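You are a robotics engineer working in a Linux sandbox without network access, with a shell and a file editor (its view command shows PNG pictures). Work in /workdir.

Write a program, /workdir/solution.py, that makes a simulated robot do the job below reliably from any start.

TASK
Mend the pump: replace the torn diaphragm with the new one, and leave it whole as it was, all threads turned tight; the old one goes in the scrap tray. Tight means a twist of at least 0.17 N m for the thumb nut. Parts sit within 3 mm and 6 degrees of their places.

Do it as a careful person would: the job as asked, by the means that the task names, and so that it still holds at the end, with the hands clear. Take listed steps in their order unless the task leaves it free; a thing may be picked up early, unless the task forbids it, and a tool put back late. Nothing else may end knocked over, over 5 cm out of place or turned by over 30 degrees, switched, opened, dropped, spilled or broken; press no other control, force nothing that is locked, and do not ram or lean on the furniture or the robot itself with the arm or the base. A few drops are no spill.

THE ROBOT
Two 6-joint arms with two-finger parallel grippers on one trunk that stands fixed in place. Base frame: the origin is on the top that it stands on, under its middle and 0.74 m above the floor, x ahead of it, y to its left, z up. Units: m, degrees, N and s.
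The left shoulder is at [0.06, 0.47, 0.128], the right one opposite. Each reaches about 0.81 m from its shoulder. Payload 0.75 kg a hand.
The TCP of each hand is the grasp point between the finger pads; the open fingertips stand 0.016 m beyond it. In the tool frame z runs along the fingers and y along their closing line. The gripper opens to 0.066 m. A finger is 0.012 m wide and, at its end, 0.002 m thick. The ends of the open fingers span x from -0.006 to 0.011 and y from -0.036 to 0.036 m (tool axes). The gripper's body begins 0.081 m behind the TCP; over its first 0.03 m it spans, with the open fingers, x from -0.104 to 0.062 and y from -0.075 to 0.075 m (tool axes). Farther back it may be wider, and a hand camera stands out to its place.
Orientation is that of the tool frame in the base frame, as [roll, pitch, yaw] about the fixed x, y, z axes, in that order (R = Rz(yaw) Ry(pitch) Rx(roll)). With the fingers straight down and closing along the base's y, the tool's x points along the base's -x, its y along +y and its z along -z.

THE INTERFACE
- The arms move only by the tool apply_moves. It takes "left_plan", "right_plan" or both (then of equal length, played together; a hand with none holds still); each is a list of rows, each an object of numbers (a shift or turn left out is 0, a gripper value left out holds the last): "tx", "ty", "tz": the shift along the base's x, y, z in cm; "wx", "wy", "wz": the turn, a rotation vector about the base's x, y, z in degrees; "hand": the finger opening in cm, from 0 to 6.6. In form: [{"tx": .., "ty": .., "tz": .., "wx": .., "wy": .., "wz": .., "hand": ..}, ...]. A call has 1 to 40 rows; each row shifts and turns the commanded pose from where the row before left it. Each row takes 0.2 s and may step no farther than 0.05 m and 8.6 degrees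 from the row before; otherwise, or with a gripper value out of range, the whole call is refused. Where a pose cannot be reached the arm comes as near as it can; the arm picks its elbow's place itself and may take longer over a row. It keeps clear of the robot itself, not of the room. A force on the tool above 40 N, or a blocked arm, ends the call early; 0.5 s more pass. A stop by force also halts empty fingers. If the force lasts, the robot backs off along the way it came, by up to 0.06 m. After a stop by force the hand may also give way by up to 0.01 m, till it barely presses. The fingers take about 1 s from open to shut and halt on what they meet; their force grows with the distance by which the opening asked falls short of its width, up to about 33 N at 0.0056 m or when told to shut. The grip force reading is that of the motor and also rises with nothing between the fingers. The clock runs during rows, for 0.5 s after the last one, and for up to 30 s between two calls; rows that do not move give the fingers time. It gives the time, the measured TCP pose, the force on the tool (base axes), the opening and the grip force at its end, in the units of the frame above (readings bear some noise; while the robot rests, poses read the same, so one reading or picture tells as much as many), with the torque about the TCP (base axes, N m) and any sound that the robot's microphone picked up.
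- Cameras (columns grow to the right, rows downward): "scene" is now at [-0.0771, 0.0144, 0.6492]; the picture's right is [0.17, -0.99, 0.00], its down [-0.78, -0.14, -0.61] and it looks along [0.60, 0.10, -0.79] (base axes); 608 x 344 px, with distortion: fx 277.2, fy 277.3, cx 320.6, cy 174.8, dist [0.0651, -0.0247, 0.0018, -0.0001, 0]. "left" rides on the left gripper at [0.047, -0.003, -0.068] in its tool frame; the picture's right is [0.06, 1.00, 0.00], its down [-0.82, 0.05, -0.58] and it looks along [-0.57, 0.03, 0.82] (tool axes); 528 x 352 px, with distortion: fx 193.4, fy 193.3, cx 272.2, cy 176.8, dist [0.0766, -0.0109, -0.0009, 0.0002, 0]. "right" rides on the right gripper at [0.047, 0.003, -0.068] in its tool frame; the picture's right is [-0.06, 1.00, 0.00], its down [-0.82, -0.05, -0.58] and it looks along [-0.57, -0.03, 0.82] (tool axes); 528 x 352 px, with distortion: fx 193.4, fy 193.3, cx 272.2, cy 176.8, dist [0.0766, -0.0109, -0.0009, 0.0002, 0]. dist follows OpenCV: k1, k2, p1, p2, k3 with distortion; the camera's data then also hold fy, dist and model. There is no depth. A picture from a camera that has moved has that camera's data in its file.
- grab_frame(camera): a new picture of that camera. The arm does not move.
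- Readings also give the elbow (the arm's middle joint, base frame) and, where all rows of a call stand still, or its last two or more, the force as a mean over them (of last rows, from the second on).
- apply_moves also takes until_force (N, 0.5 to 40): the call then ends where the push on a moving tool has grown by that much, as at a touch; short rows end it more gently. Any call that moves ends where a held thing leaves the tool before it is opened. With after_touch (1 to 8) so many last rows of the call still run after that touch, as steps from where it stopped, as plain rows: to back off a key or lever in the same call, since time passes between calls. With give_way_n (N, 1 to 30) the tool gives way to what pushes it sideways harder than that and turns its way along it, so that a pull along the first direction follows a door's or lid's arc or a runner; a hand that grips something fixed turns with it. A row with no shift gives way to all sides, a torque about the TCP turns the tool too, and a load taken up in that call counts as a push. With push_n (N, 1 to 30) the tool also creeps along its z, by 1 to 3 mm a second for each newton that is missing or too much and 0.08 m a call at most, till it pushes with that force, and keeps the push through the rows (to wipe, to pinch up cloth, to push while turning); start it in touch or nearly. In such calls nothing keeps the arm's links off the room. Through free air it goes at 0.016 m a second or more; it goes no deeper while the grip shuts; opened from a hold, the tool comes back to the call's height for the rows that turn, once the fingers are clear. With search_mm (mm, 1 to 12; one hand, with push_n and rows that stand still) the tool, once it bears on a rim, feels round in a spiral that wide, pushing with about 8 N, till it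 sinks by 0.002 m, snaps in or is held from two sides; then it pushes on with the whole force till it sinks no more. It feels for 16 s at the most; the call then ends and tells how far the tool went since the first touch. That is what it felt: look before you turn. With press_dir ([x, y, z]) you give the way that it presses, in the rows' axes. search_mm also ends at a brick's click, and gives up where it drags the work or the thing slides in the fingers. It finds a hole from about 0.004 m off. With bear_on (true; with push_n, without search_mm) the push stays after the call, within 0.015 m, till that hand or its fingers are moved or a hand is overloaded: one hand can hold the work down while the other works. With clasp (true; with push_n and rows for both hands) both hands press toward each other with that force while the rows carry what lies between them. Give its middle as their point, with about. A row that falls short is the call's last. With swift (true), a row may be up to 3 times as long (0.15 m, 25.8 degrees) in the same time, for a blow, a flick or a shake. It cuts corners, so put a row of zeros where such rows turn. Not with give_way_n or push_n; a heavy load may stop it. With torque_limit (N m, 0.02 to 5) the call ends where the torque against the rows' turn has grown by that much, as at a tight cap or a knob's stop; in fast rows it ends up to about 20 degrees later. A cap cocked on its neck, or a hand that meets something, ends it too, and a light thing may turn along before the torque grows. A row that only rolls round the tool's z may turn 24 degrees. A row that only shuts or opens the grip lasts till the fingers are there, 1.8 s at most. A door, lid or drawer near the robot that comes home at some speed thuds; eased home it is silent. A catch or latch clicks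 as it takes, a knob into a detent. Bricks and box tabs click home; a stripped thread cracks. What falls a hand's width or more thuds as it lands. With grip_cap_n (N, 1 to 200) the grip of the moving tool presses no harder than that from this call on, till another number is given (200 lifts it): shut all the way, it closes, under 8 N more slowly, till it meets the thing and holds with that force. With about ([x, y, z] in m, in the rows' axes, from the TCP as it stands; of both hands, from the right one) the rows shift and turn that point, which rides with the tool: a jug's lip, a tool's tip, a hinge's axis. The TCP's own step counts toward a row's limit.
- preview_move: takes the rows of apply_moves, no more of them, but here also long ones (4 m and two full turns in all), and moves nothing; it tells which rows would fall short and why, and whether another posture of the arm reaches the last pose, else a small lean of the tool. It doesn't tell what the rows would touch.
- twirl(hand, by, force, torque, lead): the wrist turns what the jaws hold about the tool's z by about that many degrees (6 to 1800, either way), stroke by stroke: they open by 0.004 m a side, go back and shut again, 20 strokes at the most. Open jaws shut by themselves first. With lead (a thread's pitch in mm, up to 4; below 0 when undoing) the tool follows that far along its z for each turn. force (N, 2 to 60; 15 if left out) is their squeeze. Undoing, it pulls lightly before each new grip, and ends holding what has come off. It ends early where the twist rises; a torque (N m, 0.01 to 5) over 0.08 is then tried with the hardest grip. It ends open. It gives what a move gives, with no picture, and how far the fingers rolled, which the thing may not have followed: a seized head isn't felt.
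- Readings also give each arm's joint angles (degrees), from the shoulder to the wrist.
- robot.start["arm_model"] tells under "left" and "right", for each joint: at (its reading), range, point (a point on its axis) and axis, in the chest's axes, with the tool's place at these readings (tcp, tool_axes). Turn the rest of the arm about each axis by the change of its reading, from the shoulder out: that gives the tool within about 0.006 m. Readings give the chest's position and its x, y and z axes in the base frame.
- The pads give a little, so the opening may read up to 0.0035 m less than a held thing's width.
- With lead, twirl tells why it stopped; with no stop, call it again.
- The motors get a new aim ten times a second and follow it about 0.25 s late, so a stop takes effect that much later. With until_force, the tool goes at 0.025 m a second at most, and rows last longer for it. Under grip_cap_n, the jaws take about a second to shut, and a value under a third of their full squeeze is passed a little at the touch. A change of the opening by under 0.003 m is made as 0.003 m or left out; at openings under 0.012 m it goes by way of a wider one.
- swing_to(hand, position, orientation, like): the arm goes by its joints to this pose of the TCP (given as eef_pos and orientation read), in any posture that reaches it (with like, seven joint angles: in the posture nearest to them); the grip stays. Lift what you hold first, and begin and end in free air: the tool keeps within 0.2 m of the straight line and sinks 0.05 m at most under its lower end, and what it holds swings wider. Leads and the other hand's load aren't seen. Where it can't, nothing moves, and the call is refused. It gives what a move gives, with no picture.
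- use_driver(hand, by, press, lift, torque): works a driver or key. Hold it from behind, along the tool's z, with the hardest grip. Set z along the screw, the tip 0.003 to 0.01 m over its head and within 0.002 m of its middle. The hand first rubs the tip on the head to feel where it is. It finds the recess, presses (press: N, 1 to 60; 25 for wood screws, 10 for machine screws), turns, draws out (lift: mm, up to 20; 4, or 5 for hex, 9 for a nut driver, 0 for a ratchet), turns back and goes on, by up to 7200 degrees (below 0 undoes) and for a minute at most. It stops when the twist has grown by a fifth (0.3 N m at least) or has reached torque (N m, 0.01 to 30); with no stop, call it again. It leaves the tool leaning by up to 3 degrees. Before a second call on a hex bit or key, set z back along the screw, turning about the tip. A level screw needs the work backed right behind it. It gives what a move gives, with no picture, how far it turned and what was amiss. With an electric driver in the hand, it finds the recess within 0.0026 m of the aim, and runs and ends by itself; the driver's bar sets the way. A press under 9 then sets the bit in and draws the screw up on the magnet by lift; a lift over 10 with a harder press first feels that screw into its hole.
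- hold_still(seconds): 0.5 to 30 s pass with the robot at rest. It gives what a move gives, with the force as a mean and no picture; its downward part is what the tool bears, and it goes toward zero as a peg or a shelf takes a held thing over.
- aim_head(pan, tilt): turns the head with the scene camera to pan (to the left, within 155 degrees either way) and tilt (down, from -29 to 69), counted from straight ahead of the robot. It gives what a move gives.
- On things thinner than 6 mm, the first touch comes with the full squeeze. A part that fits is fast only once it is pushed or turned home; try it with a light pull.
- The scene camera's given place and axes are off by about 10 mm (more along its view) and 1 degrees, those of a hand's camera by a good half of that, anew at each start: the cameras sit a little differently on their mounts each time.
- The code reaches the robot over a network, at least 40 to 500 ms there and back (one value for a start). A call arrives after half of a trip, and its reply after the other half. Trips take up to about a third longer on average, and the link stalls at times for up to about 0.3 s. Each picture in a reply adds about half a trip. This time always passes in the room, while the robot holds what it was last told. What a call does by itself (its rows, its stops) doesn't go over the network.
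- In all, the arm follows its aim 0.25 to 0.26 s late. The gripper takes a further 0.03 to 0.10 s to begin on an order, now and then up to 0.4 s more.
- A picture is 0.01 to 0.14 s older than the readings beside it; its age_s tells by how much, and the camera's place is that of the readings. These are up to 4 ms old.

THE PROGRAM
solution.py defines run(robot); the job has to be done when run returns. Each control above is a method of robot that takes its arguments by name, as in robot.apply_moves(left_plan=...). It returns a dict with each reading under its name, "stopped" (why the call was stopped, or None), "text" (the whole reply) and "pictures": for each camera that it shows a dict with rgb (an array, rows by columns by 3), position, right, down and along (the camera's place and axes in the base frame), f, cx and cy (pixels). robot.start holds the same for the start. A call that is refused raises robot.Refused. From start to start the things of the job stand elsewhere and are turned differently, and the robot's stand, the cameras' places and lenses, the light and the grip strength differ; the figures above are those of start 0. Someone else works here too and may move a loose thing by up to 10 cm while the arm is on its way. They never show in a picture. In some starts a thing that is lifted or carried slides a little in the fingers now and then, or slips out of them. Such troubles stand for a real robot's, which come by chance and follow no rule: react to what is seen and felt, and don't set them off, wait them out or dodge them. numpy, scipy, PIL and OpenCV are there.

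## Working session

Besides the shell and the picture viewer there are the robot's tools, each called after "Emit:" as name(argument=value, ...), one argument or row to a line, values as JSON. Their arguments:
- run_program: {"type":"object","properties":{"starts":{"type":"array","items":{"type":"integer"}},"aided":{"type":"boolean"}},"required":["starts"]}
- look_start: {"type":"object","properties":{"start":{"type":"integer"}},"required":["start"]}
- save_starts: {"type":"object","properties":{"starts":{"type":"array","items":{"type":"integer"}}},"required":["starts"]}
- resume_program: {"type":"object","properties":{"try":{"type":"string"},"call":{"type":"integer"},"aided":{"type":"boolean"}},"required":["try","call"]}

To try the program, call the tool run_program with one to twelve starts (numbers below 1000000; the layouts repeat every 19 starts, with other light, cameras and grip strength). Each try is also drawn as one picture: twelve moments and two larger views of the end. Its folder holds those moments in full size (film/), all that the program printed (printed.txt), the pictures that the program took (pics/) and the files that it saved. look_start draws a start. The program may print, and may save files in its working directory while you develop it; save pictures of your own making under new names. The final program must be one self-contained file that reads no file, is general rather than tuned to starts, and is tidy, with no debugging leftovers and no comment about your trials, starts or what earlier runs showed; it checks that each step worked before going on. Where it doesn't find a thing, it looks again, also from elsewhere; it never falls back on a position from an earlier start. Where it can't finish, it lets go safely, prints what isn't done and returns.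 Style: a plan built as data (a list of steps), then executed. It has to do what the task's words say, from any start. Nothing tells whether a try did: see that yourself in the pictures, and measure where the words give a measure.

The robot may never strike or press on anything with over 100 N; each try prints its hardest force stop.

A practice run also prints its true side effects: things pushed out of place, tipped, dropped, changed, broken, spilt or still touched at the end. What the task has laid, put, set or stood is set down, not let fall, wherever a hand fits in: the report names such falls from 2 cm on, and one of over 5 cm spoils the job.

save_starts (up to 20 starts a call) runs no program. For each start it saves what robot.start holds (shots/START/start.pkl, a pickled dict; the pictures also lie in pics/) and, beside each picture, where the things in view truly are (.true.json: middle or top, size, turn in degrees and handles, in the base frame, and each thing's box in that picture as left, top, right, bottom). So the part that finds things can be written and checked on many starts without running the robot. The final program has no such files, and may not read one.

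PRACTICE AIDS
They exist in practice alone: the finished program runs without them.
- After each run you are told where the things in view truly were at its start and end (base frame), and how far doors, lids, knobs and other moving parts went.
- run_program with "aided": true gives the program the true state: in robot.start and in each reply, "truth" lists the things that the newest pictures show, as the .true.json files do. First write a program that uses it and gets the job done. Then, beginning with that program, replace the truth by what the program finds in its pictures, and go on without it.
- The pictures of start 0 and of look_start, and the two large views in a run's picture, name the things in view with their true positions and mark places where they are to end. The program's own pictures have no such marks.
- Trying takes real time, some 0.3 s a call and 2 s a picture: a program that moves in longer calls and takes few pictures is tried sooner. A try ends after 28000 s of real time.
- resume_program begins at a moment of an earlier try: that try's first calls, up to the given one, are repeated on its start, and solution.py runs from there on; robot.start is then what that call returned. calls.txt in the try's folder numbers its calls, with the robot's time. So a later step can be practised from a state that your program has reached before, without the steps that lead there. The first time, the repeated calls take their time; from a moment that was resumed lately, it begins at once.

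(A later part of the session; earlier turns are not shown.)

Emit:
run_program(
  starts=[0,1,3,13,17,23],
  aided=true,
)

```text
start 0: the program ran to its end; ended at 1481 s after 1017 calls; force stops 1, the hardest at 41 N; side effects: none; picture: runs/030_start0/film.png
truly, at the start (base frame, m): new diaphragm middle [0.237, -0.078, 0.006], turned 163.0 degrees; valve head middle [0.152, 0.095, 0.124], turned 45.0 degrees; thumb nut middle [0.152, 0.069, 0.146], turned 45.0 degrees; thumb nut middle [0.152, 0.122, 0.146], turned 45.0 degrees; torn diaphragm middle [0.152, 0.095, 0.104], turned 45.0 degrees; mend scrap top [0.401, 0.158, 0.004], turned 76.0 degrees; scrap tray middle [0.401, 0.158, 0.015], turned 76.0 degrees
truly, at the end (base frame, m): new diaphragm middle [0.152, 0.095, 0.104], turned -135.0 degrees; valve head middle [0.152, 0.095, 0.124], turned 45.0 degrees; thumb nut middle [0.152, 0.069, 0.147], turned -179.0 degrees; thumb nut middle [0.152, 0.122, 0.147], turned -38.0 degrees; torn diaphragm middle [0.401, 0.157, 0.01], turned 75.0 degrees; mend scrap top [0.401, 0.158, 0.004], turned 76.0 degrees
[131] take the first nut off: the left arm was stopped: stopped in row 3 (left hand): the force on the tool passed its limit at 41 N (the readings are from after the stop); the commanded pose is now the measured one
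[232] take the second nut off: the second nut does not show where it was laid
[265] take the second nut off: the second nut does not show where it was laid
[897] tighten the second nut: the second nut is not tight yet
[1017] The pump is mended.
calls 1017 real 1240 s {'aim_head': 9, 'grab_frame': 53, 'swing_to': 6, 'apply_moves': 795, 'hold_still': 331} cpu 46

start 1: the program ran to its end; ended at 1799 s after 1234 calls; force stops 0; side effects: none; picture: runs/030_start1/film.png
truly, at the start (base frame, m): new diaphragm middle [0.266, -0.128, 0.006], turned -29.0 degrees; valve head middle [0.152, 0.095, 0.124], turned 45.0 degrees; thumb nut middle [0.152, 0.069, 0.146], turned 45.0 degrees; thumb nut middle [0.152, 0.122, 0.146], turned 45.0 degrees; torn diaphragm middle [0.152, 0.095, 0.104], turned 45.0 degrees; mend scrap top [0.18, 0.277, 0.004], turned 15.0 degrees; scrap tray middle [0.18, 0.277, 0.015], turned 15.0 degrees
truly, at the end (base frame, m): new diaphragm middle [0.152, 0.095, 0.104], turned -135.0 degrees; valve head middle [0.153, 0.095, 0.124], turned 45.0 degrees; thumb nut middle [0.152, 0.069, 0.146], turned -63.0 degrees; thumb nut middle [0.152, 0.122, 0.147], turned -75.0 degrees; torn diaphragm middle [0.18, 0.275, 0.01], turned 16.0 degrees; mend scrap top [0.179, 0.277, 0.004], turned 15.0 degrees; scrap tray middle [0.179, 0.277, 0.015], turned 15.0 degrees
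[790] tighten the first nut: the first nut is not tight yet
[917] tighten the first nut: the first nut is not tight yet
[1114] tighten the second nut: the second nut is not tight yet
[1234] The pump is mended.
calls 1234 real 1533 s {'aim_head': 8, 'grab_frame': 56, 'swing_to': 7, 'apply_moves': 917, 'hold_still': 496} cpu 48

start 3: the program ran to its end; ended at 627 s after 356 calls; force stops 0; side effects: none; picture: runs/030_start3/film.png
truly, at the start (base frame, m): new diaphragm middle [0.104, 0.146, 0.006], turned 156.0 degrees; valve head middle [0.131, 0.046, 0.124], turned -135.0 degrees; thumb nut middle [0.131, 0.072, 0.146], turned -135.0 degrees; thumb nut middle [0.131, 0.02, 0.146], turned -135.0 degrees; torn diaphragm middle [0.131, 0.046, 0.104], turned -135.0 degrees; mend scrap top [0.084, -0.127, 0.004], turned -164.0 degrees; repair leaflet middle [0.441, 0.163, 0.133], turned -149.0 degrees
truly, at the end (base frame, m): new diaphragm middle [0.104, 0.146, 0.006], turned 156.0 degrees; valve head middle [-0.005, 0.23, 0.014], turned -120.0 degrees; thumb nut middle [0.206, 0.238, 0.009], turned -169.0 degrees; torn diaphragm middle [0.203, -0.079, 0.006], turned -60.0 degrees; mend scrap top [0.084, -0.127, 0.004], turned -164.0 degrees; scrap tray middle [0.084, -0.127, 0.015], turned -164.0 degrees; repair leaflet middle [0.441, 0.163, 0.133], turned -149.0 degrees
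[338] put the torn diaphragm in the scrap tray: the left arm has no clear way
[339] put the torn diaphragm in the scrap tray: the left arm has no clear way
[340] put the torn diaphragm in the scrap tray: the left arm has no clear way
[341] put the torn diaphragm in the scrap tray: the left arm has no clear way
[342] put the torn diaphragm in the scrap tray: the left arm has no clear way
[343] put the torn diaphragm in the scrap tray: the left arm has no clear way
[344] put the torn diaphragm in the scrap tray: the left arm has no clear way
[345] put the torn diaphragm in the scrap tray: the left arm has no clear way
[346] put the torn diaphragm in the scrap tray: the left arm has no clear way
[348] take the hands clear: the left arm has no clear way
[349] take the hands clear: the left arm has no clear way
[350] take the hands clear: the left arm has no clear way
[351] take the hands clear: the left arm has no clear way
[352] take the hands clear: the left arm has no clear way
[353] take the hands clear: the left arm has no clear way
[354] take the hands clear: the left arm has no clear way
[355] take the hands clear: the left arm has no clear way
[356] take the hands clear: the left arm has no clear way
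[356] Not done: put the torn diaphragm in the scrap tray; fit the new diaphragm; put the head back; put the first nut on and run it down; put the second nut on and run it down; tighten the first nut; tighten the second nut; take the hands clear
calls 356 real 471 s {'aim_head': 8, 'grab_frame': 21, 'swing_to': 1, 'apply_moves': 367, 'hold_still': 7} cpu 62

start 13: the program ran to its end; ended at 1699 s after 1189 calls; force stops 0; side effects: none; picture: runs/030_start13/film.png
truly, at the start (base frame, m): new diaphragm middle [0.121, -0.243, 0.006], turned -147.0 degrees; valve head middle [0.117, 0.06, 0.124], turned 45.0 degrees; thumb nut middle [0.117, 0.034, 0.146], turned 45.0 degrees; thumb nut middle [0.117, 0.086, 0.146], turned 45.0 degrees; torn diaphragm middle [0.117, 0.06, 0.104], turned 45.0 degrees; mend scrap top [0.191, 0.243, 0.004], turned 50.0 degrees; scrap tray middle [0.191, 0.243, 0.015], turned 50.0 degrees
truly, at the end (base frame, m): new diaphragm middle [0.117, 0.06, 0.104], turned -135.0 degrees; valve head middle [0.117, 0.059, 0.124], turned 45.0 degrees; thumb nut middle [0.117, 0.034, 0.147], turned -40.0 degrees; thumb nut middle [0.117, 0.086, 0.147], turned -75.0 degrees; torn diaphragm middle [0.19, 0.239, 0.01], turned 52.0 degrees; mend scrap top [0.191, 0.243, 0.004], turned 50.0 degrees; scrap tray middle [0.191, 0.243, 0.015], turned 50.0 degrees
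[430] put the head back: the head does not go down to its seat
[816] tighten the first nut: the first nut is not tight yet
[1068] tighten the second nut: the second nut is not tight yet
[1189] The pump is mended.
calls 1189 real 1437 s {'aim_head': 8, 'grab_frame': 51, 'swing_to': 6, 'apply_moves': 883, 'hold_still': 442} cpu 45

start 17: the program ran to its end; ended at 2299 s after 1491 calls; force stops 0; side effects: none; picture: runs/030_start17/film.png
truly, at the start (base frame, m): new diaphragm middle [0.159, -0.031, 0.006], turned -47.0 degrees; valve head middle [0.36, -0.075, 0.124], turned -90.0 degrees; thumb nut middle [0.341, -0.057, 0.146], turned -90.0 degrees; thumb nut middle [0.378, -0.094, 0.146], turned -90.0 degrees; torn diaphragm middle [0.36, -0.075, 0.104], turned -90.0 degrees; mend scrap top [0.254, -0.308, 0.004], turned -110.0 degrees; scrap tray middle [0.254, -0.308, 0.015], turned -110.0 degrees; spare switch box middle [0.51, 0.693, 0.016], turned -92.0 degrees; spare switch box middle [0.51, 0.759, 0.016], turned -86.0 degrees; spare switch box middle [0.598, 0.759, 0.016], turned -94.0 degrees
truly, at the end (base frame, m): new diaphragm middle [0.36, -0.074, 0.104], turned 90.0 degrees; valve head middle [0.361, -0.074, 0.124], turned -90.0 degrees; thumb nut middle [0.341, -0.056, 0.146], turned 139.0 degrees; thumb nut middle [0.378, -0.093, 0.147], turned 132.0 degrees; torn diaphragm middle [0.256, -0.309, 0.01], turned -19.0 degrees; mend scrap top [0.254, -0.308, 0.004], turned -110.0 degrees; scrap tray middle [0.254, -0.308, 0.015], turned -110.0 degrees; spare switch box middle [0.51, 0.693, 0.016], turned -92.0 degrees
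[331] fit the new diaphragm: the new diaphragm does not lie as it did
[465] put the head back: the head does not go down to its seat
[492] put the head back: the head does not go down to its seat
[873] tighten the first nut: the first nut is not tight yet
[1007] tighten the first nut: the first nut is not tight yet
[1138] tighten the first nut: the first nut is not tight yet
[1371] tighten the second nut: the second nut is not tight yet
[1491] The pump is mended.
calls 1491 real 1936 s {'aim_head': 9, 'grab_frame': 65, 'swing_to': 9, 'apply_moves': 1100, 'hold_still': 700} cpu 52

start 23: the program ran to its end; ended at 742 s after 406 calls; force stops 0; side effects: none; picture: runs/030_start23/film.png
truly, at the start (base frame, m): new diaphragm middle [0.432, -0.063, 0.006], turned 51.0 degrees; valve head middle [0.187, -0.131, 0.124], turned 135.0 degrees; thumb nut middle [0.214, -0.131, 0.146], turned 135.0 degrees; thumb nut middle [0.161, -0.131, 0.146], turned 135.0 degrees; torn diaphragm middle [0.187, -0.131, 0.104], turned 135.0 degrees; mend scrap top [0.138, 0.117, 0.004], turned 171.0 degrees; repair leaflet middle [0.373, -0.473, 0.133], turned 134.0 degrees
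truly, at the end (base frame, m): new diaphragm middle [0.432, -0.063, 0.006], turned 51.0 degrees; valve head middle [0.132, -0.002, 0.014], turned 59.0 degrees; thumb nut middle [0.1, -0.234, 0.009], turned 170.0 degrees; thumb nut middle [-0.029, -0.182, 0.009], turned 59.0 degrees; torn diaphragm middle [0.14, 0.114, 0.01], turned 80.0 degrees; mend scrap top [0.138, 0.117, 0.004], turned 171.0 degrees; repair leaflet middle [0.373, -0.473, 0.133], turned 134.0 degrees
[255] take the head off: there is no clear place for the head
[297] put the torn diaphragm in the scrap tray: the torn diaphragm slipped out of the fingers
[348] put the torn diaphragm in the scrap tray: the torn diaphragm does not lie as it did
[379] fit the new diaphragm: the right arm has no clear way
[382] fit the new diaphragm: the right arm has no clear way
[385] fit the new diaphragm: the right arm has no clear way
[388] fit the new diaphragm: the right arm has no clear way
[391] fit the new diaphragm: the right arm has no clear way
[394] fit the new diaphragm: the right arm has no clear way
[397] fit the new diaphragm: the right arm has no clear way
[400] fit the new diaphragm: the right arm has no clear way
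[403] fit the new diaphragm: the right arm has no clear way
[406] Not done: fit the new diaphragm; put the head back; put the first nut on and run it down; put the second nut on and run it down; tighten the first nut; tighten the second nut; take the hands clear
calls 406 real 559 s {'aim_head': 8, 'grab_frame': 34, 'swing_to': 2, 'apply_moves': 417, 'hold_still': 7} cpu 87
```

```bash
cd /workdir && wc -l src/*.py dev/*.py && cat build.sh && ls runs | tail -20
```

```text
   118 src/a_geometry.py
   125 src/b_search.py
   170 src/c_edges.py
   190 src/d_parts.py
   381 src/e_arm.py
   100 src/f_room.py
   661 src/g_job.py
    51 src/h_plan.py
   147 dev/arm.py
    50 dev/ba1.py
    28 dev/devlib.py
     3 dev/ed.py
    57 dev/exp.py
    31 dev/geo.py
    26 dev/kin.py
    22 dev/off.py
    21 dev/parts.py
  1796 dev/pump.py
    14 dev/rec.py
    15 dev/replay.py
    16 dev/s1.py
    23 dev/s2.py
    13 dev/s3.py
    16 dev/s4.py
    19 dev/s5.py
    17 dev/s6.py
    12 dev/t1.py
    24 dev/t10.py
    10 dev/t11.py
    20 dev/t12.py
    53 dev/t2.py
    13 dev/t3.py
     9 dev/t4.py
    14 dev/t5.py
    21 dev/t6.py
    14 dev/t7.py
    22 dev/t8.py
    22 dev/t9.py
    84 dev/tail.py
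   139 dev/track.py
    13 dev/zoom.py
  4580 total
#!/bin/bash
# build.sh [final]  -> solution.py
cd /workdir; cat src/[a-h]_*.py > dev/pump.py
if [ "$1" = final ]; then cp dev/pump.py solution.py; else cat dev/pump.py dev/tail.py $1 > solution.py; fi
python -m py_compile solution.py
025_start7
025_start8
025_start9
026_start13
026_start14
026_start15
026_start16
026_start17
026_start18
026_start23
027_start0
028_start0
029_start1
029_start7
030_start0
030_start1
030_start13
030_start17
030_start23
030_start3
```

```bash
cd /workdir && cat src/a_geometry.py src/b_search.py
```

```text
"""Mend the pump: nuts off, head off, torn diaphragm to the tray, new one on, head on, nuts tight.

Things are found by colour patterns and measured by fitting edge models to the hand's pictures.
The same pictures calibrate each arm, so that a part can be put over the studs within a millimetre.
"""
from collections import namedtuple
from functools import cached_property
from itertools import groupby, islice, product

import cv2
import numpy as np
from scipy.spatial.transform import Rotation

AXES = np.eye(3)
UP = AXES[2]
DOWNWARD = np.diag([-1.0, 1, -1, 1])


class Setback(Exception):
    """A step did not work this time."""


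# ---------------------------------------------------------------- geometry

def frame(place=(0, 0, 0), axes=AXES):
    pose = np.eye(4)
    pose[:3, 3], pose[:3, :3] = place, axes
    return pose


def turn(vector):
    return cv2.Rodrigues(np.asarray(vector, float))[0]


def upright(place, yaw=0.0):
    return frame(place, turn(UP * np.radians(yaw)))


def pitched(angle):
    return frame(axes=turn(AXES[1] * np.radians(angle)))


def rotvec(axes):
    return Rotation.from_matrix(axes).as_rotvec()


def inv(pose):
    return frame(-pose[:3, :3].T @ pose[:3, 3], pose[:3, :3].T)


def twist(step):
    return frame(step[:3], turn(step[3:6]))


def untwist(pose):
    return np.r_[pose[:3, 3], rotvec(pose[:3, :3])]


def carry(pose, points):
    return points @ pose[:3, :3].T + pose[:3, 3]


def shifted(pose, by):
    return frame(pose[:3, 3] + by, pose[:3, :3])


def apart(a, b):
    """Shift and turn from pose b to pose a, in the base's axes."""
    return np.r_[a[:3, 3] - b[:3, 3], rotvec(a[:3, :3] @ b[:3, :3].T)]


def distance(a, b):
    """One figure for how far two poses are apart: the shift, with the turn counted at an arm of 3 cm."""
    return np.linalg.norm(apart(a, b) * np.repeat([1, 0.03], 3))


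def between(a, b, share):
    step = apart(b, a) * share
    return frame(a[:3, 3] + step[:3], turn(step[3:]) @ a[:3, :3])


def yaw_of(pose):
    return np.degrees(np.arctan2(pose[1, 0], pose[0, 0]))


def lean_of(pose):
    return np.degrees(np.arccos(np.clip(pose[2, 2], -1, 1)))


def wrap(angle, period=360):
    return (angle + period / 2) % period - period / 2


def span(a, b):
    """Level distance between two poses."""
    return np.linalg.norm(a[:2, 3] - b[:2, 3])


def fingers_down(place, yaw):
    """Tool pose with the fingers straight down and the camera looking along yaw."""
    return upright(place, yaw) @ DOWNWARD


def ramp(value, low, high):
    return np.clip((value - low) / (high - low), 0, 1)


def circle(radius, count, at=(0, 0)):
    angles = np.arange(count) * 2 * np.pi / count
    return np.c_[np.cos(angles), np.sin(angles)] * radius + at


def border(half_x, half_y, count):
    shares = (np.arange(count) + 0.5) / count * 2 - 1
    return np.array([point for u in shares for s in (-1, 1)
                     for point in ((u * half_x, s * half_y), (s * half_x, u * half_y))])


# ---------------------------------------------------------------- pictures and colour search

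class View:
    """A picture with its lens, its camera's place and a mask of what hides the scene."""

    def __init__(self, picture, place=None):
        self.picture = picture
        self.height, self.width = picture["rgb"].shape[:2]
        self.image = cv2.GaussianBlur(picture["rgb"].astype(np.float32), (0, 0), 0.6)
        self.mask = np.zeros((self.height, self.width), np.uint8)
        if place is None:
            axes = np.array([picture[k] for k in ("right", "down", "along")], float).T
            place = frame(picture["position"], Rotation.from_matrix(axes).as_matrix())
        self.place = place

    def project(self, points):
        """Pixels of points given in the camera's frame."""
        lens = self.picture
        depth = np.maximum(points[..., 2], 1e-3)
        x, y = np.clip(points[..., 0] / depth, -1.9, 1.9), np.clip(points[..., 1] / depth, -1.5, 1.5)
        k1, k2, p1, p2, k3 = map(float, lens["dist"])
        r2 = x * x + y * y
        gain = 1 + r2 * (k1 + r2 * (k2 + r2 * k3))
        return np.stack([lens["f"] * (x * gain + 2 * p1 * x * y + p2 * (r2 + 2 * x * x)) + lens["cx"],
                         lens["fy"] * (y * gain + p1 * (r2 + 2 * y * y) + 2 * p2 * x * y) + lens["cy"]], -1)

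    def hide(self, shape, pose):
        """Mask a shape that stands at a pose in the camera's frame."""
        for centre, half, rounding in shape.solids():
            corners = centre + (half + rounding + 0.002) * np.array(list(product((-1, 1), repeat=3)))
            cv2.fillConvexPoly(self.mask, cv2.convexHull(self.project(carry(pose, corners)).astype(np.int32)), 1)

    def pixels(self, points):
        return self.project(carry(inv(self.place), points)).astype(np.float32)

    @cached_property
    def colours(self):
        """How much each pixel looks like each colour; 'shade' is log brightness against the bench."""
        logs = np.log(self.image + 8)
        red, blue, shade = logs[..., 0] - logs[..., 1], logs[..., 2] - logs[..., 1], logs.mean(2)
        green = ramp(-red, 0.1, 0.24) * ramp(-blue, -0.02, 0.08) * ramp(shade, 3.5, 3.9)
        bench = green > 0.9
        shade = shade - (np.median(shade[bench]) if bench.mean() > 0.02 else 4.7)
        yellow = (np.median(blue[bench]) if bench.mean() > 0.02 else -0.2) - blue
        grey = ramp(np.abs(red + 0.03), 0.24, 0.14) * ramp(np.abs(blue), 0.24, 0.14)
        bright = (1 - green) * ramp(shade, 0.3, 0.6)
        brass = (ramp(red - blue, 0.1, 0.4) * ramp(-blue, 0.08, 0.3) * ramp(red, -0.15, -0.03)
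                 * ramp(red, 0.8, 0.55) * ramp(shade, -1.0, -0.5))
        glare = ramp(self.image[..., :2].min(2), 215, 245) * ramp(-blue, 0, 0.02)
        maps = dict(green=green, shade=shade,
                    white=grey * ramp(shade, 0.1, 0.6),
                    dark=(1 - green) * ramp(shade, 0.15, -0.25),
                    red=ramp(red, 0.25, 0.5) * ramp(blue, -0.45, -0.25),
                    blue=ramp(blue, 0.15, 0.4),
                    metal=np.maximum(brass, bright),
                    yellow=np.max([ramp(yellow, 0.12, 0.35), bright * ramp(red - blue, 0.05, 0.15), glare], 0))
        maps["ground"] = np.maximum(green, maps["red"])
        return {name: layer.astype(np.float32) for name, layer in maps.items()}


def top_view(views, colour, points):
    """The mean of a colour at a grid of points over the views that show them, and how many do."""
    total, count = 0, 0
    for view in views:
        pixels = view.pixels(points)
        shown = cv2.remap((view.mask == 0).astype(np.float32), pixels, None, cv2.INTER_NEAREST)
        total = total + shown * cv2.remap(view.colours[colour], pixels, None, cv2.INTER_LINEAR,
                                          borderMode=cv2.BORDER_REPLICATE)
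        count = count + shown
    return total / np.maximum(count, 1), count


def level_grid(centre, cells, step, height):
    axis = np.arange(-cells, cells + 1) * step
    x, y = np.meshgrid(axis + centre[0], axis + centre[1])
    return np.stack([x, y, np.full_like(x, height)], -1).astype(np.float32)


# A cue holds where a colour's mean at some points, less its mean at others, rises from low to high.
Cue = namedtuple("Cue", "colour more less low high")


def at(height, *groups):
    points = np.vstack(groups)
    return np.c_[points, np.full(len(points), height)]


def search(views, cues, centre, radius, step, yaws, base=0.0, count=3):
    """The best (score, pose) pairs of an upright thing whose foot is at the height base."""
    inner = int(radius / step)
    margin = 1 + int(max(np.hypot(*points[:, :2].T).max() for cue in cues
                         for points in (cue.more, cue.less) if points is not None) / step + 0.5)
    size, layers = 2 * inner + 1, {}

    def mean(colour, points, yaw):
        """Over the points that show; where under half of them do, it fades to zero."""
        if points is None:
            return 0
        total = np.zeros((2, size, size), np.float32)
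        offsets = np.rint(carry(upright((0, 0, 0), yaw), points)[:, :2] / step).astype(int) + margin
        for (i, j), height in zip(offsets, points[:, 2]):
            if (colour, height) not in layers:
                layer, shown = top_view(views, colour, level_grid(centre, inner + margin, step, base + height))
                layers[colour, height] = np.array([layer, shown > 0], np.float32)
            total += layers[colour, height][:, j:j + size, i:i + size]
        return total[0] / np.maximum(total[1], len(points) / 2)

    best, best_yaw = np.zeros((size, size), np.float32), np.zeros((size, size))
    for yaw in yaws:
        score = 1
        for cue in cues:
            value = mean(cue.colour, cue.more, yaw) - mean(cue.colour, cue.less, yaw)
            score = score * (0.01 + ramp(value, cue.low, cue.high))
        score = cv2.GaussianBlur(score, (0, 0), 0.6)
        best_yaw[score > best] = yaw
        best = np.maximum(best, score)
    found = []
    for _ in range(count):
        j, i = np.unravel_index(best.argmax(), best.shape)
        place = (centre[0] + (i - inner) * step, centre[1] + (j - inner) * step, base)
        found.append((float(best[j, i]) ** (1 / len(cues)), upright(place, best_yaw[j, i])))
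        cv2.circle(best, (int(i), int(j)), margin, 0, -1)
    return found
```

```bash
cd /workdir && cat src/e_arm.py src/f_room.py
```

```text
# ---------------------------------------------------------------- an arm

JOINTS = [0, 1, 3, 4, 5, 6]
PAD_MIDDLE = 0.002


class Chain:
    """The kinematics of an arm's six moving joints, in radians."""

    def __init__(self, start, side):
        model = start["arm_model"][side]
        chest = frame(start["chest position"], np.array(start["chest axes"]).T)
        self.zero, self.limits = np.radians(model["at"])[JOINTS], np.radians(model["range"])[JOINTS]
        self.points = carry(chest, np.array(model["point"])[JOINTS])
        axes = np.array(model["axis"])[JOINTS] @ chest[:3, :3].T
        self.axes = axes / np.linalg.norm(axes, axis=1)[:, None]
        self.tool = chest @ frame(model["tcp"], Rotation.from_matrix(np.array(model["tool_axes"]).T).as_matrix())
        self.shoulder = self.points[1]
        self.anticlockwise = -np.sign(self.axes[5] @ self.tool[:3, 2])

    def links(self, joints):
        """The tool's pose, and a point on each joint with its axis."""
        moved, points, axes = np.eye(4), [], []
        for point, axis, angle in zip(self.points, self.axes, joints - self.zero):
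            points.append(carry(moved, point))
            axes.append(moved[:3, :3] @ axis)
            rotation = turn(axis * angle)
            moved = moved @ frame(point - rotation @ point, rotation)
        return moved @ self.tool, np.array(points), np.array(axes)

    def pose(self, joints):
        return self.links(joints)[0]

    def jacobian(self, joints):
        pose, points, axes = self.links(joints)
        return pose, np.vstack([np.cross(axes, pose[:3, 3] - points).T, axes.T])

    def solve(self, pose, joints):
        for _ in range(30):
            reached, moves = self.jacobian(joints)
            step = np.linalg.solve(moves.T @ moves + 1e-6 * np.eye(6), moves.T @ apart(pose, reached))
            joints = joints + step * 0.4 / max(np.abs(step).max(), 0.4)
            if np.abs(step).max() < 1e-5:
                break
        return joints

    def bearing(self, place):
        return np.degrees(np.arctan2(*(place - self.shoulder)[1::-1]))

    def posture(self, pose):
        """Joints with the elbow up that reach a pose with some room to spare, or None."""
        wrist = carry(pose, np.array([0, 0, -0.2]))
        if not 0.2 < np.linalg.norm(wrist - self.shoulder) < 0.597:
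            return None
        joints = np.radians([self.bearing(wrist) * self.axes[0, 2], 10, 90, 0, 80, 0])
        joints[5] = np.radians(wrap(yaw_of(pose) - yaw_of(self.pose(joints)))) * self.anticlockwise
        joints = self.solve(pose, joints)
        low, high = self.limits.T + np.radians([[6], [-6]])
        folded = joints[4] > np.radians(113) and abs(joints[5]) > np.pi / 2
        fits = np.all((low < joints) & (joints < high)) and not folded
        return joints if fits and np.abs(apart(pose, self.pose(joints))).max() < 1e-3 else None


class Calibration:
    """Kalman filter for what an arm's readings miss.

    Its state: joint offsets, the camera's place on the tool, and the poses of the pump and of one loose thing.
    """
    SLOTS = {"pump": slice(12, 18), "loose": slice(18, 24)}

    def __init__(self, chain, mount):
        self.chain, self.nominal_mount = chain, mount
        self.anchors = dict.fromkeys(self.SLOTS, np.eye(4))
        self.state = np.zeros(24)
        self.spread = np.diag(np.r_[0.015, 0.015, 0.015, 0.04, 0.04, 0.04, [0.005] * 3, [0.008] * 3, [0] * 12] ** 2)

    def tool(self, joints):
        return self.chain.pose(joints + self.state[:6])

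    def mount(self):
        return self.nominal_mount @ twist(self.state[6:12])

    def place(self, slot):
        return self.anchors[slot] @ twist(self.state[self.SLOTS[slot]])

    def expect(self, slot, pose, height_error, lean_error):
        """Start afresh with a thing near this pose."""
        part, axes = self.SLOTS[slot], np.kron(np.eye(2), pose[:3, :3])
        errors = np.array([0.02, 0.02, height_error, lean_error, lean_error, 0.15])
        self.anchors = {**self.anchors, slot: pose}
        self.state[part], self.spread[part], self.spread[:, part] = 0, 0, 0
        self.spread[part, part] = axes.T @ np.diag(errors ** 2) @ axes

    def linearise(self, slot, joints, state):
        """A slot's pose in the camera's frame (None: the tool's), its slopes, and what the state can't explain."""
        def seen(x):
            in_camera = inv(self.nominal_mount @ twist(x[6:12]))
            if slot is None:
                return in_camera
            return in_camera @ inv(self.chain.pose(joints + x[:6])) @ self.anchors[slot] @ twist(x[self.SLOTS[slot]])
        pose = seen(state)
        lever = np.eye(6)
        lever[:3, 3:] = -np.cross(AXES, (inv(pose) @ inv(self.mount()))[:3, 3]).T
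        wobble = lever @ np.diag(np.repeat([0.0004, 0.0015], 3) ** 2) @ lever.T * (1 if slot else 0.01)
        return pose, slopes(lambda step: untwist(inv(pose) @ seen(state + step)), 24), wobble

    def predict(self, slot, joints):
        pose, moves, wobble = self.linearise(slot, joints, self.state)
        return pose, moves @ self.spread @ moves.T + wobble

    def update(self, slot, joints, fit):
        state = self.state
        for _ in range(3):
            pose, moves, wobble = self.linearise(slot, joints, state)
            noise = np.linalg.inv(fit.information + np.eye(6)) + wobble
            gain = self.spread @ moves.T @ np.linalg.inv(moves @ self.spread @ moves.T + noise)
            state = self.state + gain @ (untwist(inv(pose) @ fit.pose) + moves @ (state - self.state))
        kept = np.eye(24) - gain @ moves
        self.state, self.spread = state, kept @ self.spread @ kept.T + gain @ noise @ gain.T


class Friction:
    """Kalman filter for how far each soft joint rests from its command: a sag, and a lag either way."""
    LAG = np.radians([0.15, 0.90, 0.47, 0.11, 0.15, 0.10])

    def __init__(self):
        self.state = np.r_[np.radians([0, -1, -0.25, 0, 0, 0]), self.LAG]
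        self.spread = np.diag(np.radians([0.1, 0.3, 0.3, 0.15, 0.15, 0.1, 0.03, 0.1, 0.07, 0.03, 0.03, 0.03]) ** 2)

    def lead(self, way):
        return self.state[:6] + way * self.state[6:]

    def learn(self, way, travel, lead):
        far = np.abs(travel).max()
        self.spread += np.diag(np.r_[0.0003 + min(far, 0.5) * np.array([8, 20, 15, 12, 12, 6]) / 1000,
                                     (0.005 + 0.15 * min(far, 1)) * self.LAG] ** 2)
        for joint in np.flatnonzero(way):
            moves = np.r_[np.eye(6)[joint], np.eye(6)[joint] * way]
            miss = lead[joint] - moves @ self.state
            if abs(travel[joint]) > np.radians(0.08) or miss * way[joint] > 0:
                gain = self.spread @ moves / (moves @ self.spread @ moves + np.radians(0.05) ** 2)
                self.state += gain * miss
                self.spread -= np.outer(gain, moves @ self.spread)
        self.state[6:] = np.clip(self.state[6:], 0.5 * self.LAG, 1.6 * self.LAG)


def finger_corners(gap, side):
    """Corners of a finger that the hand's camera sees, in the tool's frame."""
    corners = [(0.0088, 0, 0.016), (-0.00105, 0, 0.016), (-0.02317, 0.00619, -0.045),
               (0.00883, 0.0017, 0.016), (0.01704, 0.0199, -0.025)]
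    return (corners + AXES[1] * gap / 2) * (1, side, 1)


def fingers_shape(gap):
    shape = Shape()
    for side in (-1, 1):
        corners = finger_corners(gap, side)
        for a, b, count in ((0, 1, 8), (1, 2, 40), (3, 4, 30)):
            shape.line(corners[a], corners[b], count, np.array([1, 0, -1.0]))
    return shape


class Arm:
    """Moves one arm to where it truly is meant to be, and takes its pictures."""

    def __init__(self, robot, side):
        self.robot, self.side = robot, side
        self.chain, self.friction = Chain(robot.start, side), Friction()
        camera = View(robot.start["pictures"][side]).place
        self.calibration = Calibration(self.chain, inv(self.read_pose(robot.start)) @ camera)
        self.load = self.grip = self.command = None
        self.way, self.grip_seen, self.finger_quality = np.zeros(6), False, 0.92
        self.read(robot.start)
        self.find_fingers(robot.start["pictures"][side])

    def read_pose(self, reply):
        axes = Rotation.from_euler("xyz", reply[self.side + "_orientation"], degrees=True).as_matrix()
        return frame(reply[self.side + "_eef_pos"], axes)

    def read(self, reply):
        joints = np.radians(reply[self.side + "_joint angles"])[JOINTS]
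        self.joints = (joints + self.chain.solve(self.read_pose(reply), joints)) / 2
        self.gap = reply[self.side + "_finger_gap"]
        self.lift = reply[self.side + "_force"][2]

    @property
    def pose(self):
        return self.calibration.tool(self.joints)

    def reach_to(self, pose):
        return span(frame(self.chain.shoulder), pose)

    def posture(self, pose):
        joints = self.chain.posture(pose)
        return None if joints is None else joints - self.calibration.state[:6]

    def take_command(self):
        """Give the arm a known command where it stands; at the start and after a stop it has none."""
        if self.command is None:
            command = self.joints + self.friction.lead(0)
            pose = self.chain.pose(command)
            self.read(self.robot.swing_to(
                hand=self.side, position=pose[:3, 3].tolist(), like=np.insert(np.degrees(command), 2, 0).tolist(),
                orientation=Rotation.from_matrix(pose[:3, :3]).as_euler("xyz", degrees=True).tolist()))
            self.command, self.way = command, np.zeros(6)

    def play(self, commands, opening=None, wait=0, **options):
        """Run through joint commands, one a row; the fingers move after some. False if a torque limit ended it."""
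        poses = [self.chain.pose(command) for command in [self.command, *commands]]
        steps = [apart(b, a) * np.repeat([100, 180 / np.pi], 3) for a, b in zip(poses, poses[1:])]
        rows = [dict(zip(("tx", "ty", "tz", "wx", "wy", "wz"), step.tolist())) for step in steps]
        if opening is not None:
            rows[wait:] = [dict(row, hand=100 * opening) for row in rows[wait:]]
        for first in range(0, len(rows), 40):
            self.command = None
            reply = self.robot.apply_moves(**{self.side + "_plan": rows[first:first + 40]}, **options)
            self.read(reply)
            if self.load and (self.gap < self.load.kind.width - 0.008 or "left the tool" in reply["text"]):
                lost, self.load = self.load, None
                lost.place(self.pose @ self.grip, astray=True)
                raise Setback(f"the {lost.name} slipped out of the fingers")
            if reply["stopped"] and "torque_limit" in options:
                return False
            if reply["stopped"]:
                raise Setback(f"the {self.side} arm was stopped: {reply['stopped']}")
        self.command = commands[-1]
        return True

    def follow(self, path, free=True):
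        """Lead each joint along a path by its sag and its lag; in free air, learn both on arrival."""
        self.take_command()
        before, aim, way, commands = self.joints, self.joints, np.zeros(6), []
        for joints in path:
            moving = np.abs(joints - aim) > np.radians(0.025)
            way, aim = np.where(moving, np.sign(joints - aim), way), np.where(moving, joints, aim)
            commands.append(np.where(way, aim + self.friction.lead(way), self.command))
        self.play(commands + commands[-1:] * 2)
        self.way = np.where(way, way, self.way)
        if free:
            self.friction.learn(way, self.joints - before, self.command - self.joints)

    def sweep(self, joints):
        """Go to a posture with all joints turning evenly."""
        poses = [self.chain.pose(q) for q in np.linspace(self.joints, joints, 9)]
        steps = np.array([apart(b, a) for a, b in zip(poses, poses[1:])])
        rows = 8 * max(np.linalg.norm(steps[:, :3], axis=1).max() / 0.025,
                       np.linalg.norm(steps[:, 3:], axis=1).max() / np.radians(6))
        self.follow(np.linspace(self.joints, joints, int(rows) + 2)[1:])

    def move(self, pose, step=0.012, free=True):
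        """Go to a nearby pose in a straight line."""
        start, offsets = self.pose, self.calibration.state[:6]
        way = apart(pose, start)
        rows = int(max(np.linalg.norm(way[:3]) / step, np.linalg.norm(way[3:]) / np.radians(5))) + 1
        path = [self.joints + offsets]
        for row in range(rows):
            path.append(self.chain.solve(between(start, pose, (row + 1) / rows), path[-1]))
        self.follow(path[1:] - offsets, free)

    def settle(self, pose, level=0.0004, height=0.0012):
        """Creep on to a pose, sparing the two stiff joints where the wrist can make up for them."""
        allowed = np.r_[level, level, height, [np.radians(0.4)] * 3]
        for _ in range(6):
            reached, moves = self.chain.jacobian(self.joints + self.calibration.state[:6])
            miss, moves = apart(pose, reached) / allowed, moves / allowed[:, None]
            if np.linalg.norm(miss) < 1.4:
                return
            options = []
            for stiff in ((), (1,), (2,), (1, 2)):
                used, step = [0, *stiff, 3, 4, 5], np.zeros(6)
                step[used] = np.linalg.lstsq(moves[:, used], miss, rcond=None)[0]
                jolt = sum(np.sum((moves[:, j] * np.radians(0.05 if step[j] * self.way[j] > 0 else 0.12)) ** 2)
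                           for j in stiff)
                options.append((np.sum((moves @ step - miss) ** 2) + jolt, step))
            self.follow([self.joints + min(options, key=lambda option: option[0])[1]])

    def lower(self, pose, push=6):
        """Go straight down to a pose in short steps. Returns how far above it the hand came to bear."""
        aim = height = self.pose[2, 3] - pose[2, 3]
        idle = max(self.lift, 0)
        while height > 0.0015 and height - aim < 0.007 and self.lift < idle + push + 3:
            aim = max(aim - 0.0035, 0) if aim > 0.0015 else aim - 0.002
            self.move(shifted(pose, UP * aim), 0.02, free=False)
            height, idle = self.pose[2, 3] - pose[2, 3], min(idle, max(self.lift, 0))
        return height

    def fingers(self, opening, force=None):
        """Set the fingers, with the joints eased first so that the hand neither presses nor creeps."""
        self.take_command()
        self.way = np.zeros(6)
        self.play([self.joints + self.friction.lead(0)] * 4, opening, 2, **({"grip_cap_n": force} if force else {}))

    def roll(self, by, **options):
        """Turn the last joint's command alone, by degrees anticlockwise from above."""
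        self.take_command()
        goal = self.command + np.eye(6)[5] * np.radians(by) * self.chain.anticlockwise
        return self.play(np.linspace(self.command, goal, int(abs(by) / 23) + 2)[1:], **options)

    @property
    def rolled(self):
        return np.degrees(self.joints[5]) * self.chain.anticlockwise

    def twist(self):
        """The torque on the hand about the upright, as the mean of a few readings."""
        return np.mean([self.robot.hold_still(seconds=0.5)[self.side + "_torque"][2] for _ in range(3)])

    def find_fingers(self, picture):
        """Learn how the camera sits against the fingers; each picture that fails lowers the demand on the next."""
        if self.finger_quality and not self.load:
            fit = self.observe(View(picture), None, fingers_shape(self.gap), self.finger_quality,
                               tries=24, reach=24, enough=2)
            self.finger_quality = None if fit else self.finger_quality - 0.04

    def look(self):
        """A picture from the hand, with the fingers masked."""
        picture = self.robot.grab_frame(camera=self.side)["pictures"][self.side]
        self.find_fingers(picture)
        mount = self.calibration.mount()
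        view = View(picture, self.pose @ mount)
        for side, edge in ((-1, 0), (1, view.width)):
            tip, far_tip, root, ridge_tip, ridge = view.project(carry(inv(mount), finger_corners(self.gap, side)))
            root = far_tip + (root - far_tip) * (view.height - far_tip[1]) / (root[1] - far_tip[1])
            knee = ridge_tip + (ridge - ridge_tip) * 35 / max(ridge[1] - ridge_tip[1], 12)
            corners = [ridge_tip, tip, far_tip, root, (edge, view.height), (edge, knee[1] - 8), knee]
            cv2.fillPoly(view.mask, [np.rint(corners).astype(np.int32)], 1)
        view.mask = cv2.dilate(view.mask, np.ones((7, 7), np.uint8))
        return view

    def covers(self):
        """What the hand holds, as it stands before the camera."""
        return [(self.load.kind.shape, inv(self.calibration.mount()) @ self.grip)] if self.load else []

    def observe(self, view, slot, shape, least=0.6, **options):
        """Fit a shape where the calibration expects it, and learn from a good fit."""
        fit = measure(view, shape, *self.calibration.predict(slot, self.joints), self.covers(), **options)
        if fit.quality < least:
            return None
        self.calibration.update(slot, self.joints, fit)
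        return fit

    def hold(self, thing, pose):
        """Note that the pads have shut on a thing at this pose, which centres it and turns it square."""
        kind, grip = thing.kind, inv(self.pose) @ pose
        pitch = np.degrees(np.arctan2(grip[0, 2], grip[2, 2]))
        yaw = 180 * (pitch > 0) if kind is NUT else 90 * round(yaw_of(pitched(-pitch) @ grip) / 90)
        self.grip = frame(carry(grip, UP * kind.middle) * (1, 0, 1)) @ pitched(pitch) @ upright(-UP * kind.middle, yaw)
        self.load, self.grip_seen = thing, True
        thing.place()

    def see_grip(self, view):
        """Measure how the load sits in the fingers, where it may have slid or swung. Returns by how much it has."""
        kind, grip, mount = self.load.kind, self.grip, self.calibration.mount()
        pivot, down, fits = frame(carry(grip, UP * kind.middle)), -self.pose[2, :3] * (1, 0, 1), []
        moves = slopes(lambda step: untwist(inv(grip) @ pivot @ twist(step) @ inv(pivot) @ grip), 6)
        for slide, swing, handicap in ((0, 0.015, 0), (0.007, 0.015, 0.06), (0.007, 0.25, 0.15)):
            spread = np.diag(np.square([0.001, 0.001, 0.001, 0.015, swing, 0.04]))
            spread[:3, :3] += np.outer(down, down) * slide ** 2
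            guess = inv(mount) @ shifted(grip, down * slide)
            fit = measure(view, kind.shape, guess, moves @ spread @ moves.T, tries=24 if slide else 6)
            fits.append((fit.quality - handicap, fit))
            if fits[-1][0] > 0.72:
                break
        fit = max(fits, key=lambda scored: scored[0])[1]
        self.grip_seen = fit.quality > 0.55
        self.grip = mount @ fit.pose if self.grip_seen else grip
        return distance(self.grip, grip)

    def look_past_load(self):
        """A picture that checks the grip, and then has the load masked."""
        view = self.look()
        self.see_grip(view)
        view.hide(*self.covers()[0])
        return view

    @property
    def holds_square(self):
        kind = self.load.kind
        slid = np.linalg.norm(carry(self.grip, UP * kind.middle) - (PAD_MIDDLE, 0, kind.depth))
        return self.grip_seen and slid < 0.008 and lean_of(DOWNWARD @ self.grip) < 9


# ---------------------------------------------------------------- keeping clear

Block = namedtuple("Block", "pose centre half rounding")
BENCH = Block(np.eye(4), -UP, np.array([9, 9, 1.0]), 0.025)
POLE = [Block(np.eye(4), UP * 0.02, UP * 0.02, 0.058),
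        Block(frame((-0.095, 0, 0.345), turn((0, -0.333, 0))), np.zeros(3), UP * 0.29, 0.038)]
BOARD = frame((0, -0.028, 0.1325), turn((-0.477, 0, 0)))
SHEET = Shape().box(0.21, 0.002, -0.149, 0.149, (0, 0, 0), edges="")


def leaflet_blocks(pose):
    return [Block(pose @ BOARD, np.array([0, 0.03, 0]), np.array([0.21, 0.03, 0.149]), 0.02),
            Block(pose, UP * 0.01, np.array([0.21, 0.0965, 0.01]), 0.02)]


def shell(low, high):
    """Points on the faces of a box."""
    axes = [np.linspace(a, b, int((b - a) / 0.014) + 2) for a, b in zip(low, high)]
    points = np.array(list(product(*axes)))
    return points[(np.isclose(points, low) | np.isclose(points, high)).any(1)]


GRIPPER = np.vstack([shell((-0.03, -0.076, -0.103), (0.03, 0.076, -0.068)),
                     shell((0.03, -0.014, -0.092), (0.063, 0.014, -0.064)),
                     shell((-0.108, -0.026, -0.145), (-0.03, 0.026, -0.09)),
                     shell((-0.033, -0.033, -0.2), (0.033, 0.033, -0.1))])
FINGER = np.vstack([np.linspace(a, b, 7) for a, b in (
    ((0.009, 0.003, 0.016), (0.028, 0.034, -0.06)), ((-0.002, 0.003, 0.016), (-0.028, 0.034, -0.06)),
    ((0.003, 0, 0.016), (0, 0, -0.06)))])


def clearances(arm, postures, blocks, gap=0.066):
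    """For each posture, the least distance from the arm, its hand and its load to the blocks."""
    hand = [GRIPPER] + [(FINGER + AXES[1] * gap / 2) * (1, side, 1) for side in (-1, 1)]
    for centre, half, rounding in arm.load.kind.shape.solids() if arm.load else ():
        hand.append(carry(arm.grip, shell(centre - half - 0.8 * rounding, centre + half + 0.8 * rounding)))
    hand, bodies = np.vstack(hand), []
    for joints in postures:
        pose, points, _ = arm.chain.links(joints + arm.calibration.state[:6])
        bodies.append(np.vstack([carry(pose, hand), *np.linspace(points[1:4], points[2:5], 10)]))
    bodies, thickness = np.array(bodies), np.r_[np.zeros(len(hand)), np.full(30, 0.035)]
    least = np.full(len(bodies), np.inf)
    for pose, centre, half, rounding in blocks:
        beyond = np.abs(carry(inv(pose), bodies) - centre) - half
        outside = np.linalg.norm(np.maximum(beyond, 0), axis=2) + np.minimum(beyond.max(2), 0)
        least = np.minimum(least, (outside - thickness).min(1) - rounding)
    return least


def room(arm, poses, blocks, gap=0.066):
    """The clearance at the tightest of some tool poses; below zero if one is out of reach."""
    postures = [arm.posture(pose) for pose in poses]
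    return -1 if any(joints is None for joints in postures) else clearances(arm, postures, blocks, gap).min()


def choose(arm, options, blocks, gap=0.066, least=0.004):
    """Of (tool pose, handicap, value) options, the value whose pose has most room, straight down to it."""
    best = (-np.inf, None)
    for pose, handicap, value in sorted(options, key=lambda option: option[1]):
        if 0.03 - handicap > best[0] and (posture := arm.posture(pose)) is not None:
            clear = room(arm, [shifted(pose, UP * height) for height in (0, 0.02, 0.045)], blocks, gap)
            merit = min(clear, 0.03) - handicap - 0.002 * abs(posture[5]) - 0.001 * abs(posture[5] - arm.joints[5])
            if clear > least and merit > best[0]:
                best = (merit, value)
    return best[1]


def raised(arm, joints, height, reach):
    """A posture with the same roll, the fingers down, at least so high and at most so far out."""
    place = arm.chain.pose(joints)[:3, 3]
    outward = (place - arm.chain.shoulder) * (1, 1, 0)
    lifted = np.r_[place[:2], max(place[2], height)]
    for inward in np.arange(max(1 - reach / np.linalg.norm(outward), 0), 0.7, 0.04):
        posture = arm.chain.posture(fingers_down(lifted - outward * inward, arm.chain.bearing(place)))
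        if posture is not None:
            return np.r_[posture[:5], joints[5]]
    return joints


def best_route(arm, goal, blocks):
    """Postures that lead up, over and down to the goal, as clear and as short as may be."""
    start, options = arm.joints, [[goal]]
    for height, reach in [(h, 0.6) for h in (0.09, 0.14, 0.21, 0.26, 0.33)] + [(0.22, 0.3), (0.33, 0.3)]:
        up, over = raised(arm, start, min(height, 0.22), 0.6), raised(arm, goal, min(height, 0.22), 0.6)
        a, b = raised(arm, start, height, reach), raised(arm, goal, height, reach)
        options += [[up, a, *middle, b, over, goal] for middle in ([], [np.r_[a[:5], b[5]]], [np.r_[b[:5], a[5]]])]
    best = (np.inf, None)
    for route in options:
        legs = [(a, b) for a, b in zip([start] + route, route) if np.abs(b - a).max() > 0.02 or b is goal]
        lengths = [np.linalg.norm((b - a) * (0.45, 0.45, 0.35, 0.2, 0.2, 0.1)) for a, b in legs]
        cost = sum(lengths) + 0.03 * len(legs)
        if cost < best[0]:
            postures = np.vstack([np.linspace(*leg, int(length / 0.02) + 2) for leg, length in zip(legs, lengths)])
            clear = clearances(arm, postures, blocks + [BENCH], arm.gap)
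            cost += np.sum(ramp(clear, 0.03, -0.07) ** 2) * 20
            if cost < best[0] and clear.min() > min(0.003, clear[0] - 0.003, clear[-1] - 0.003):
                best = (cost, [b for _, b in legs])
    return best[1]
```

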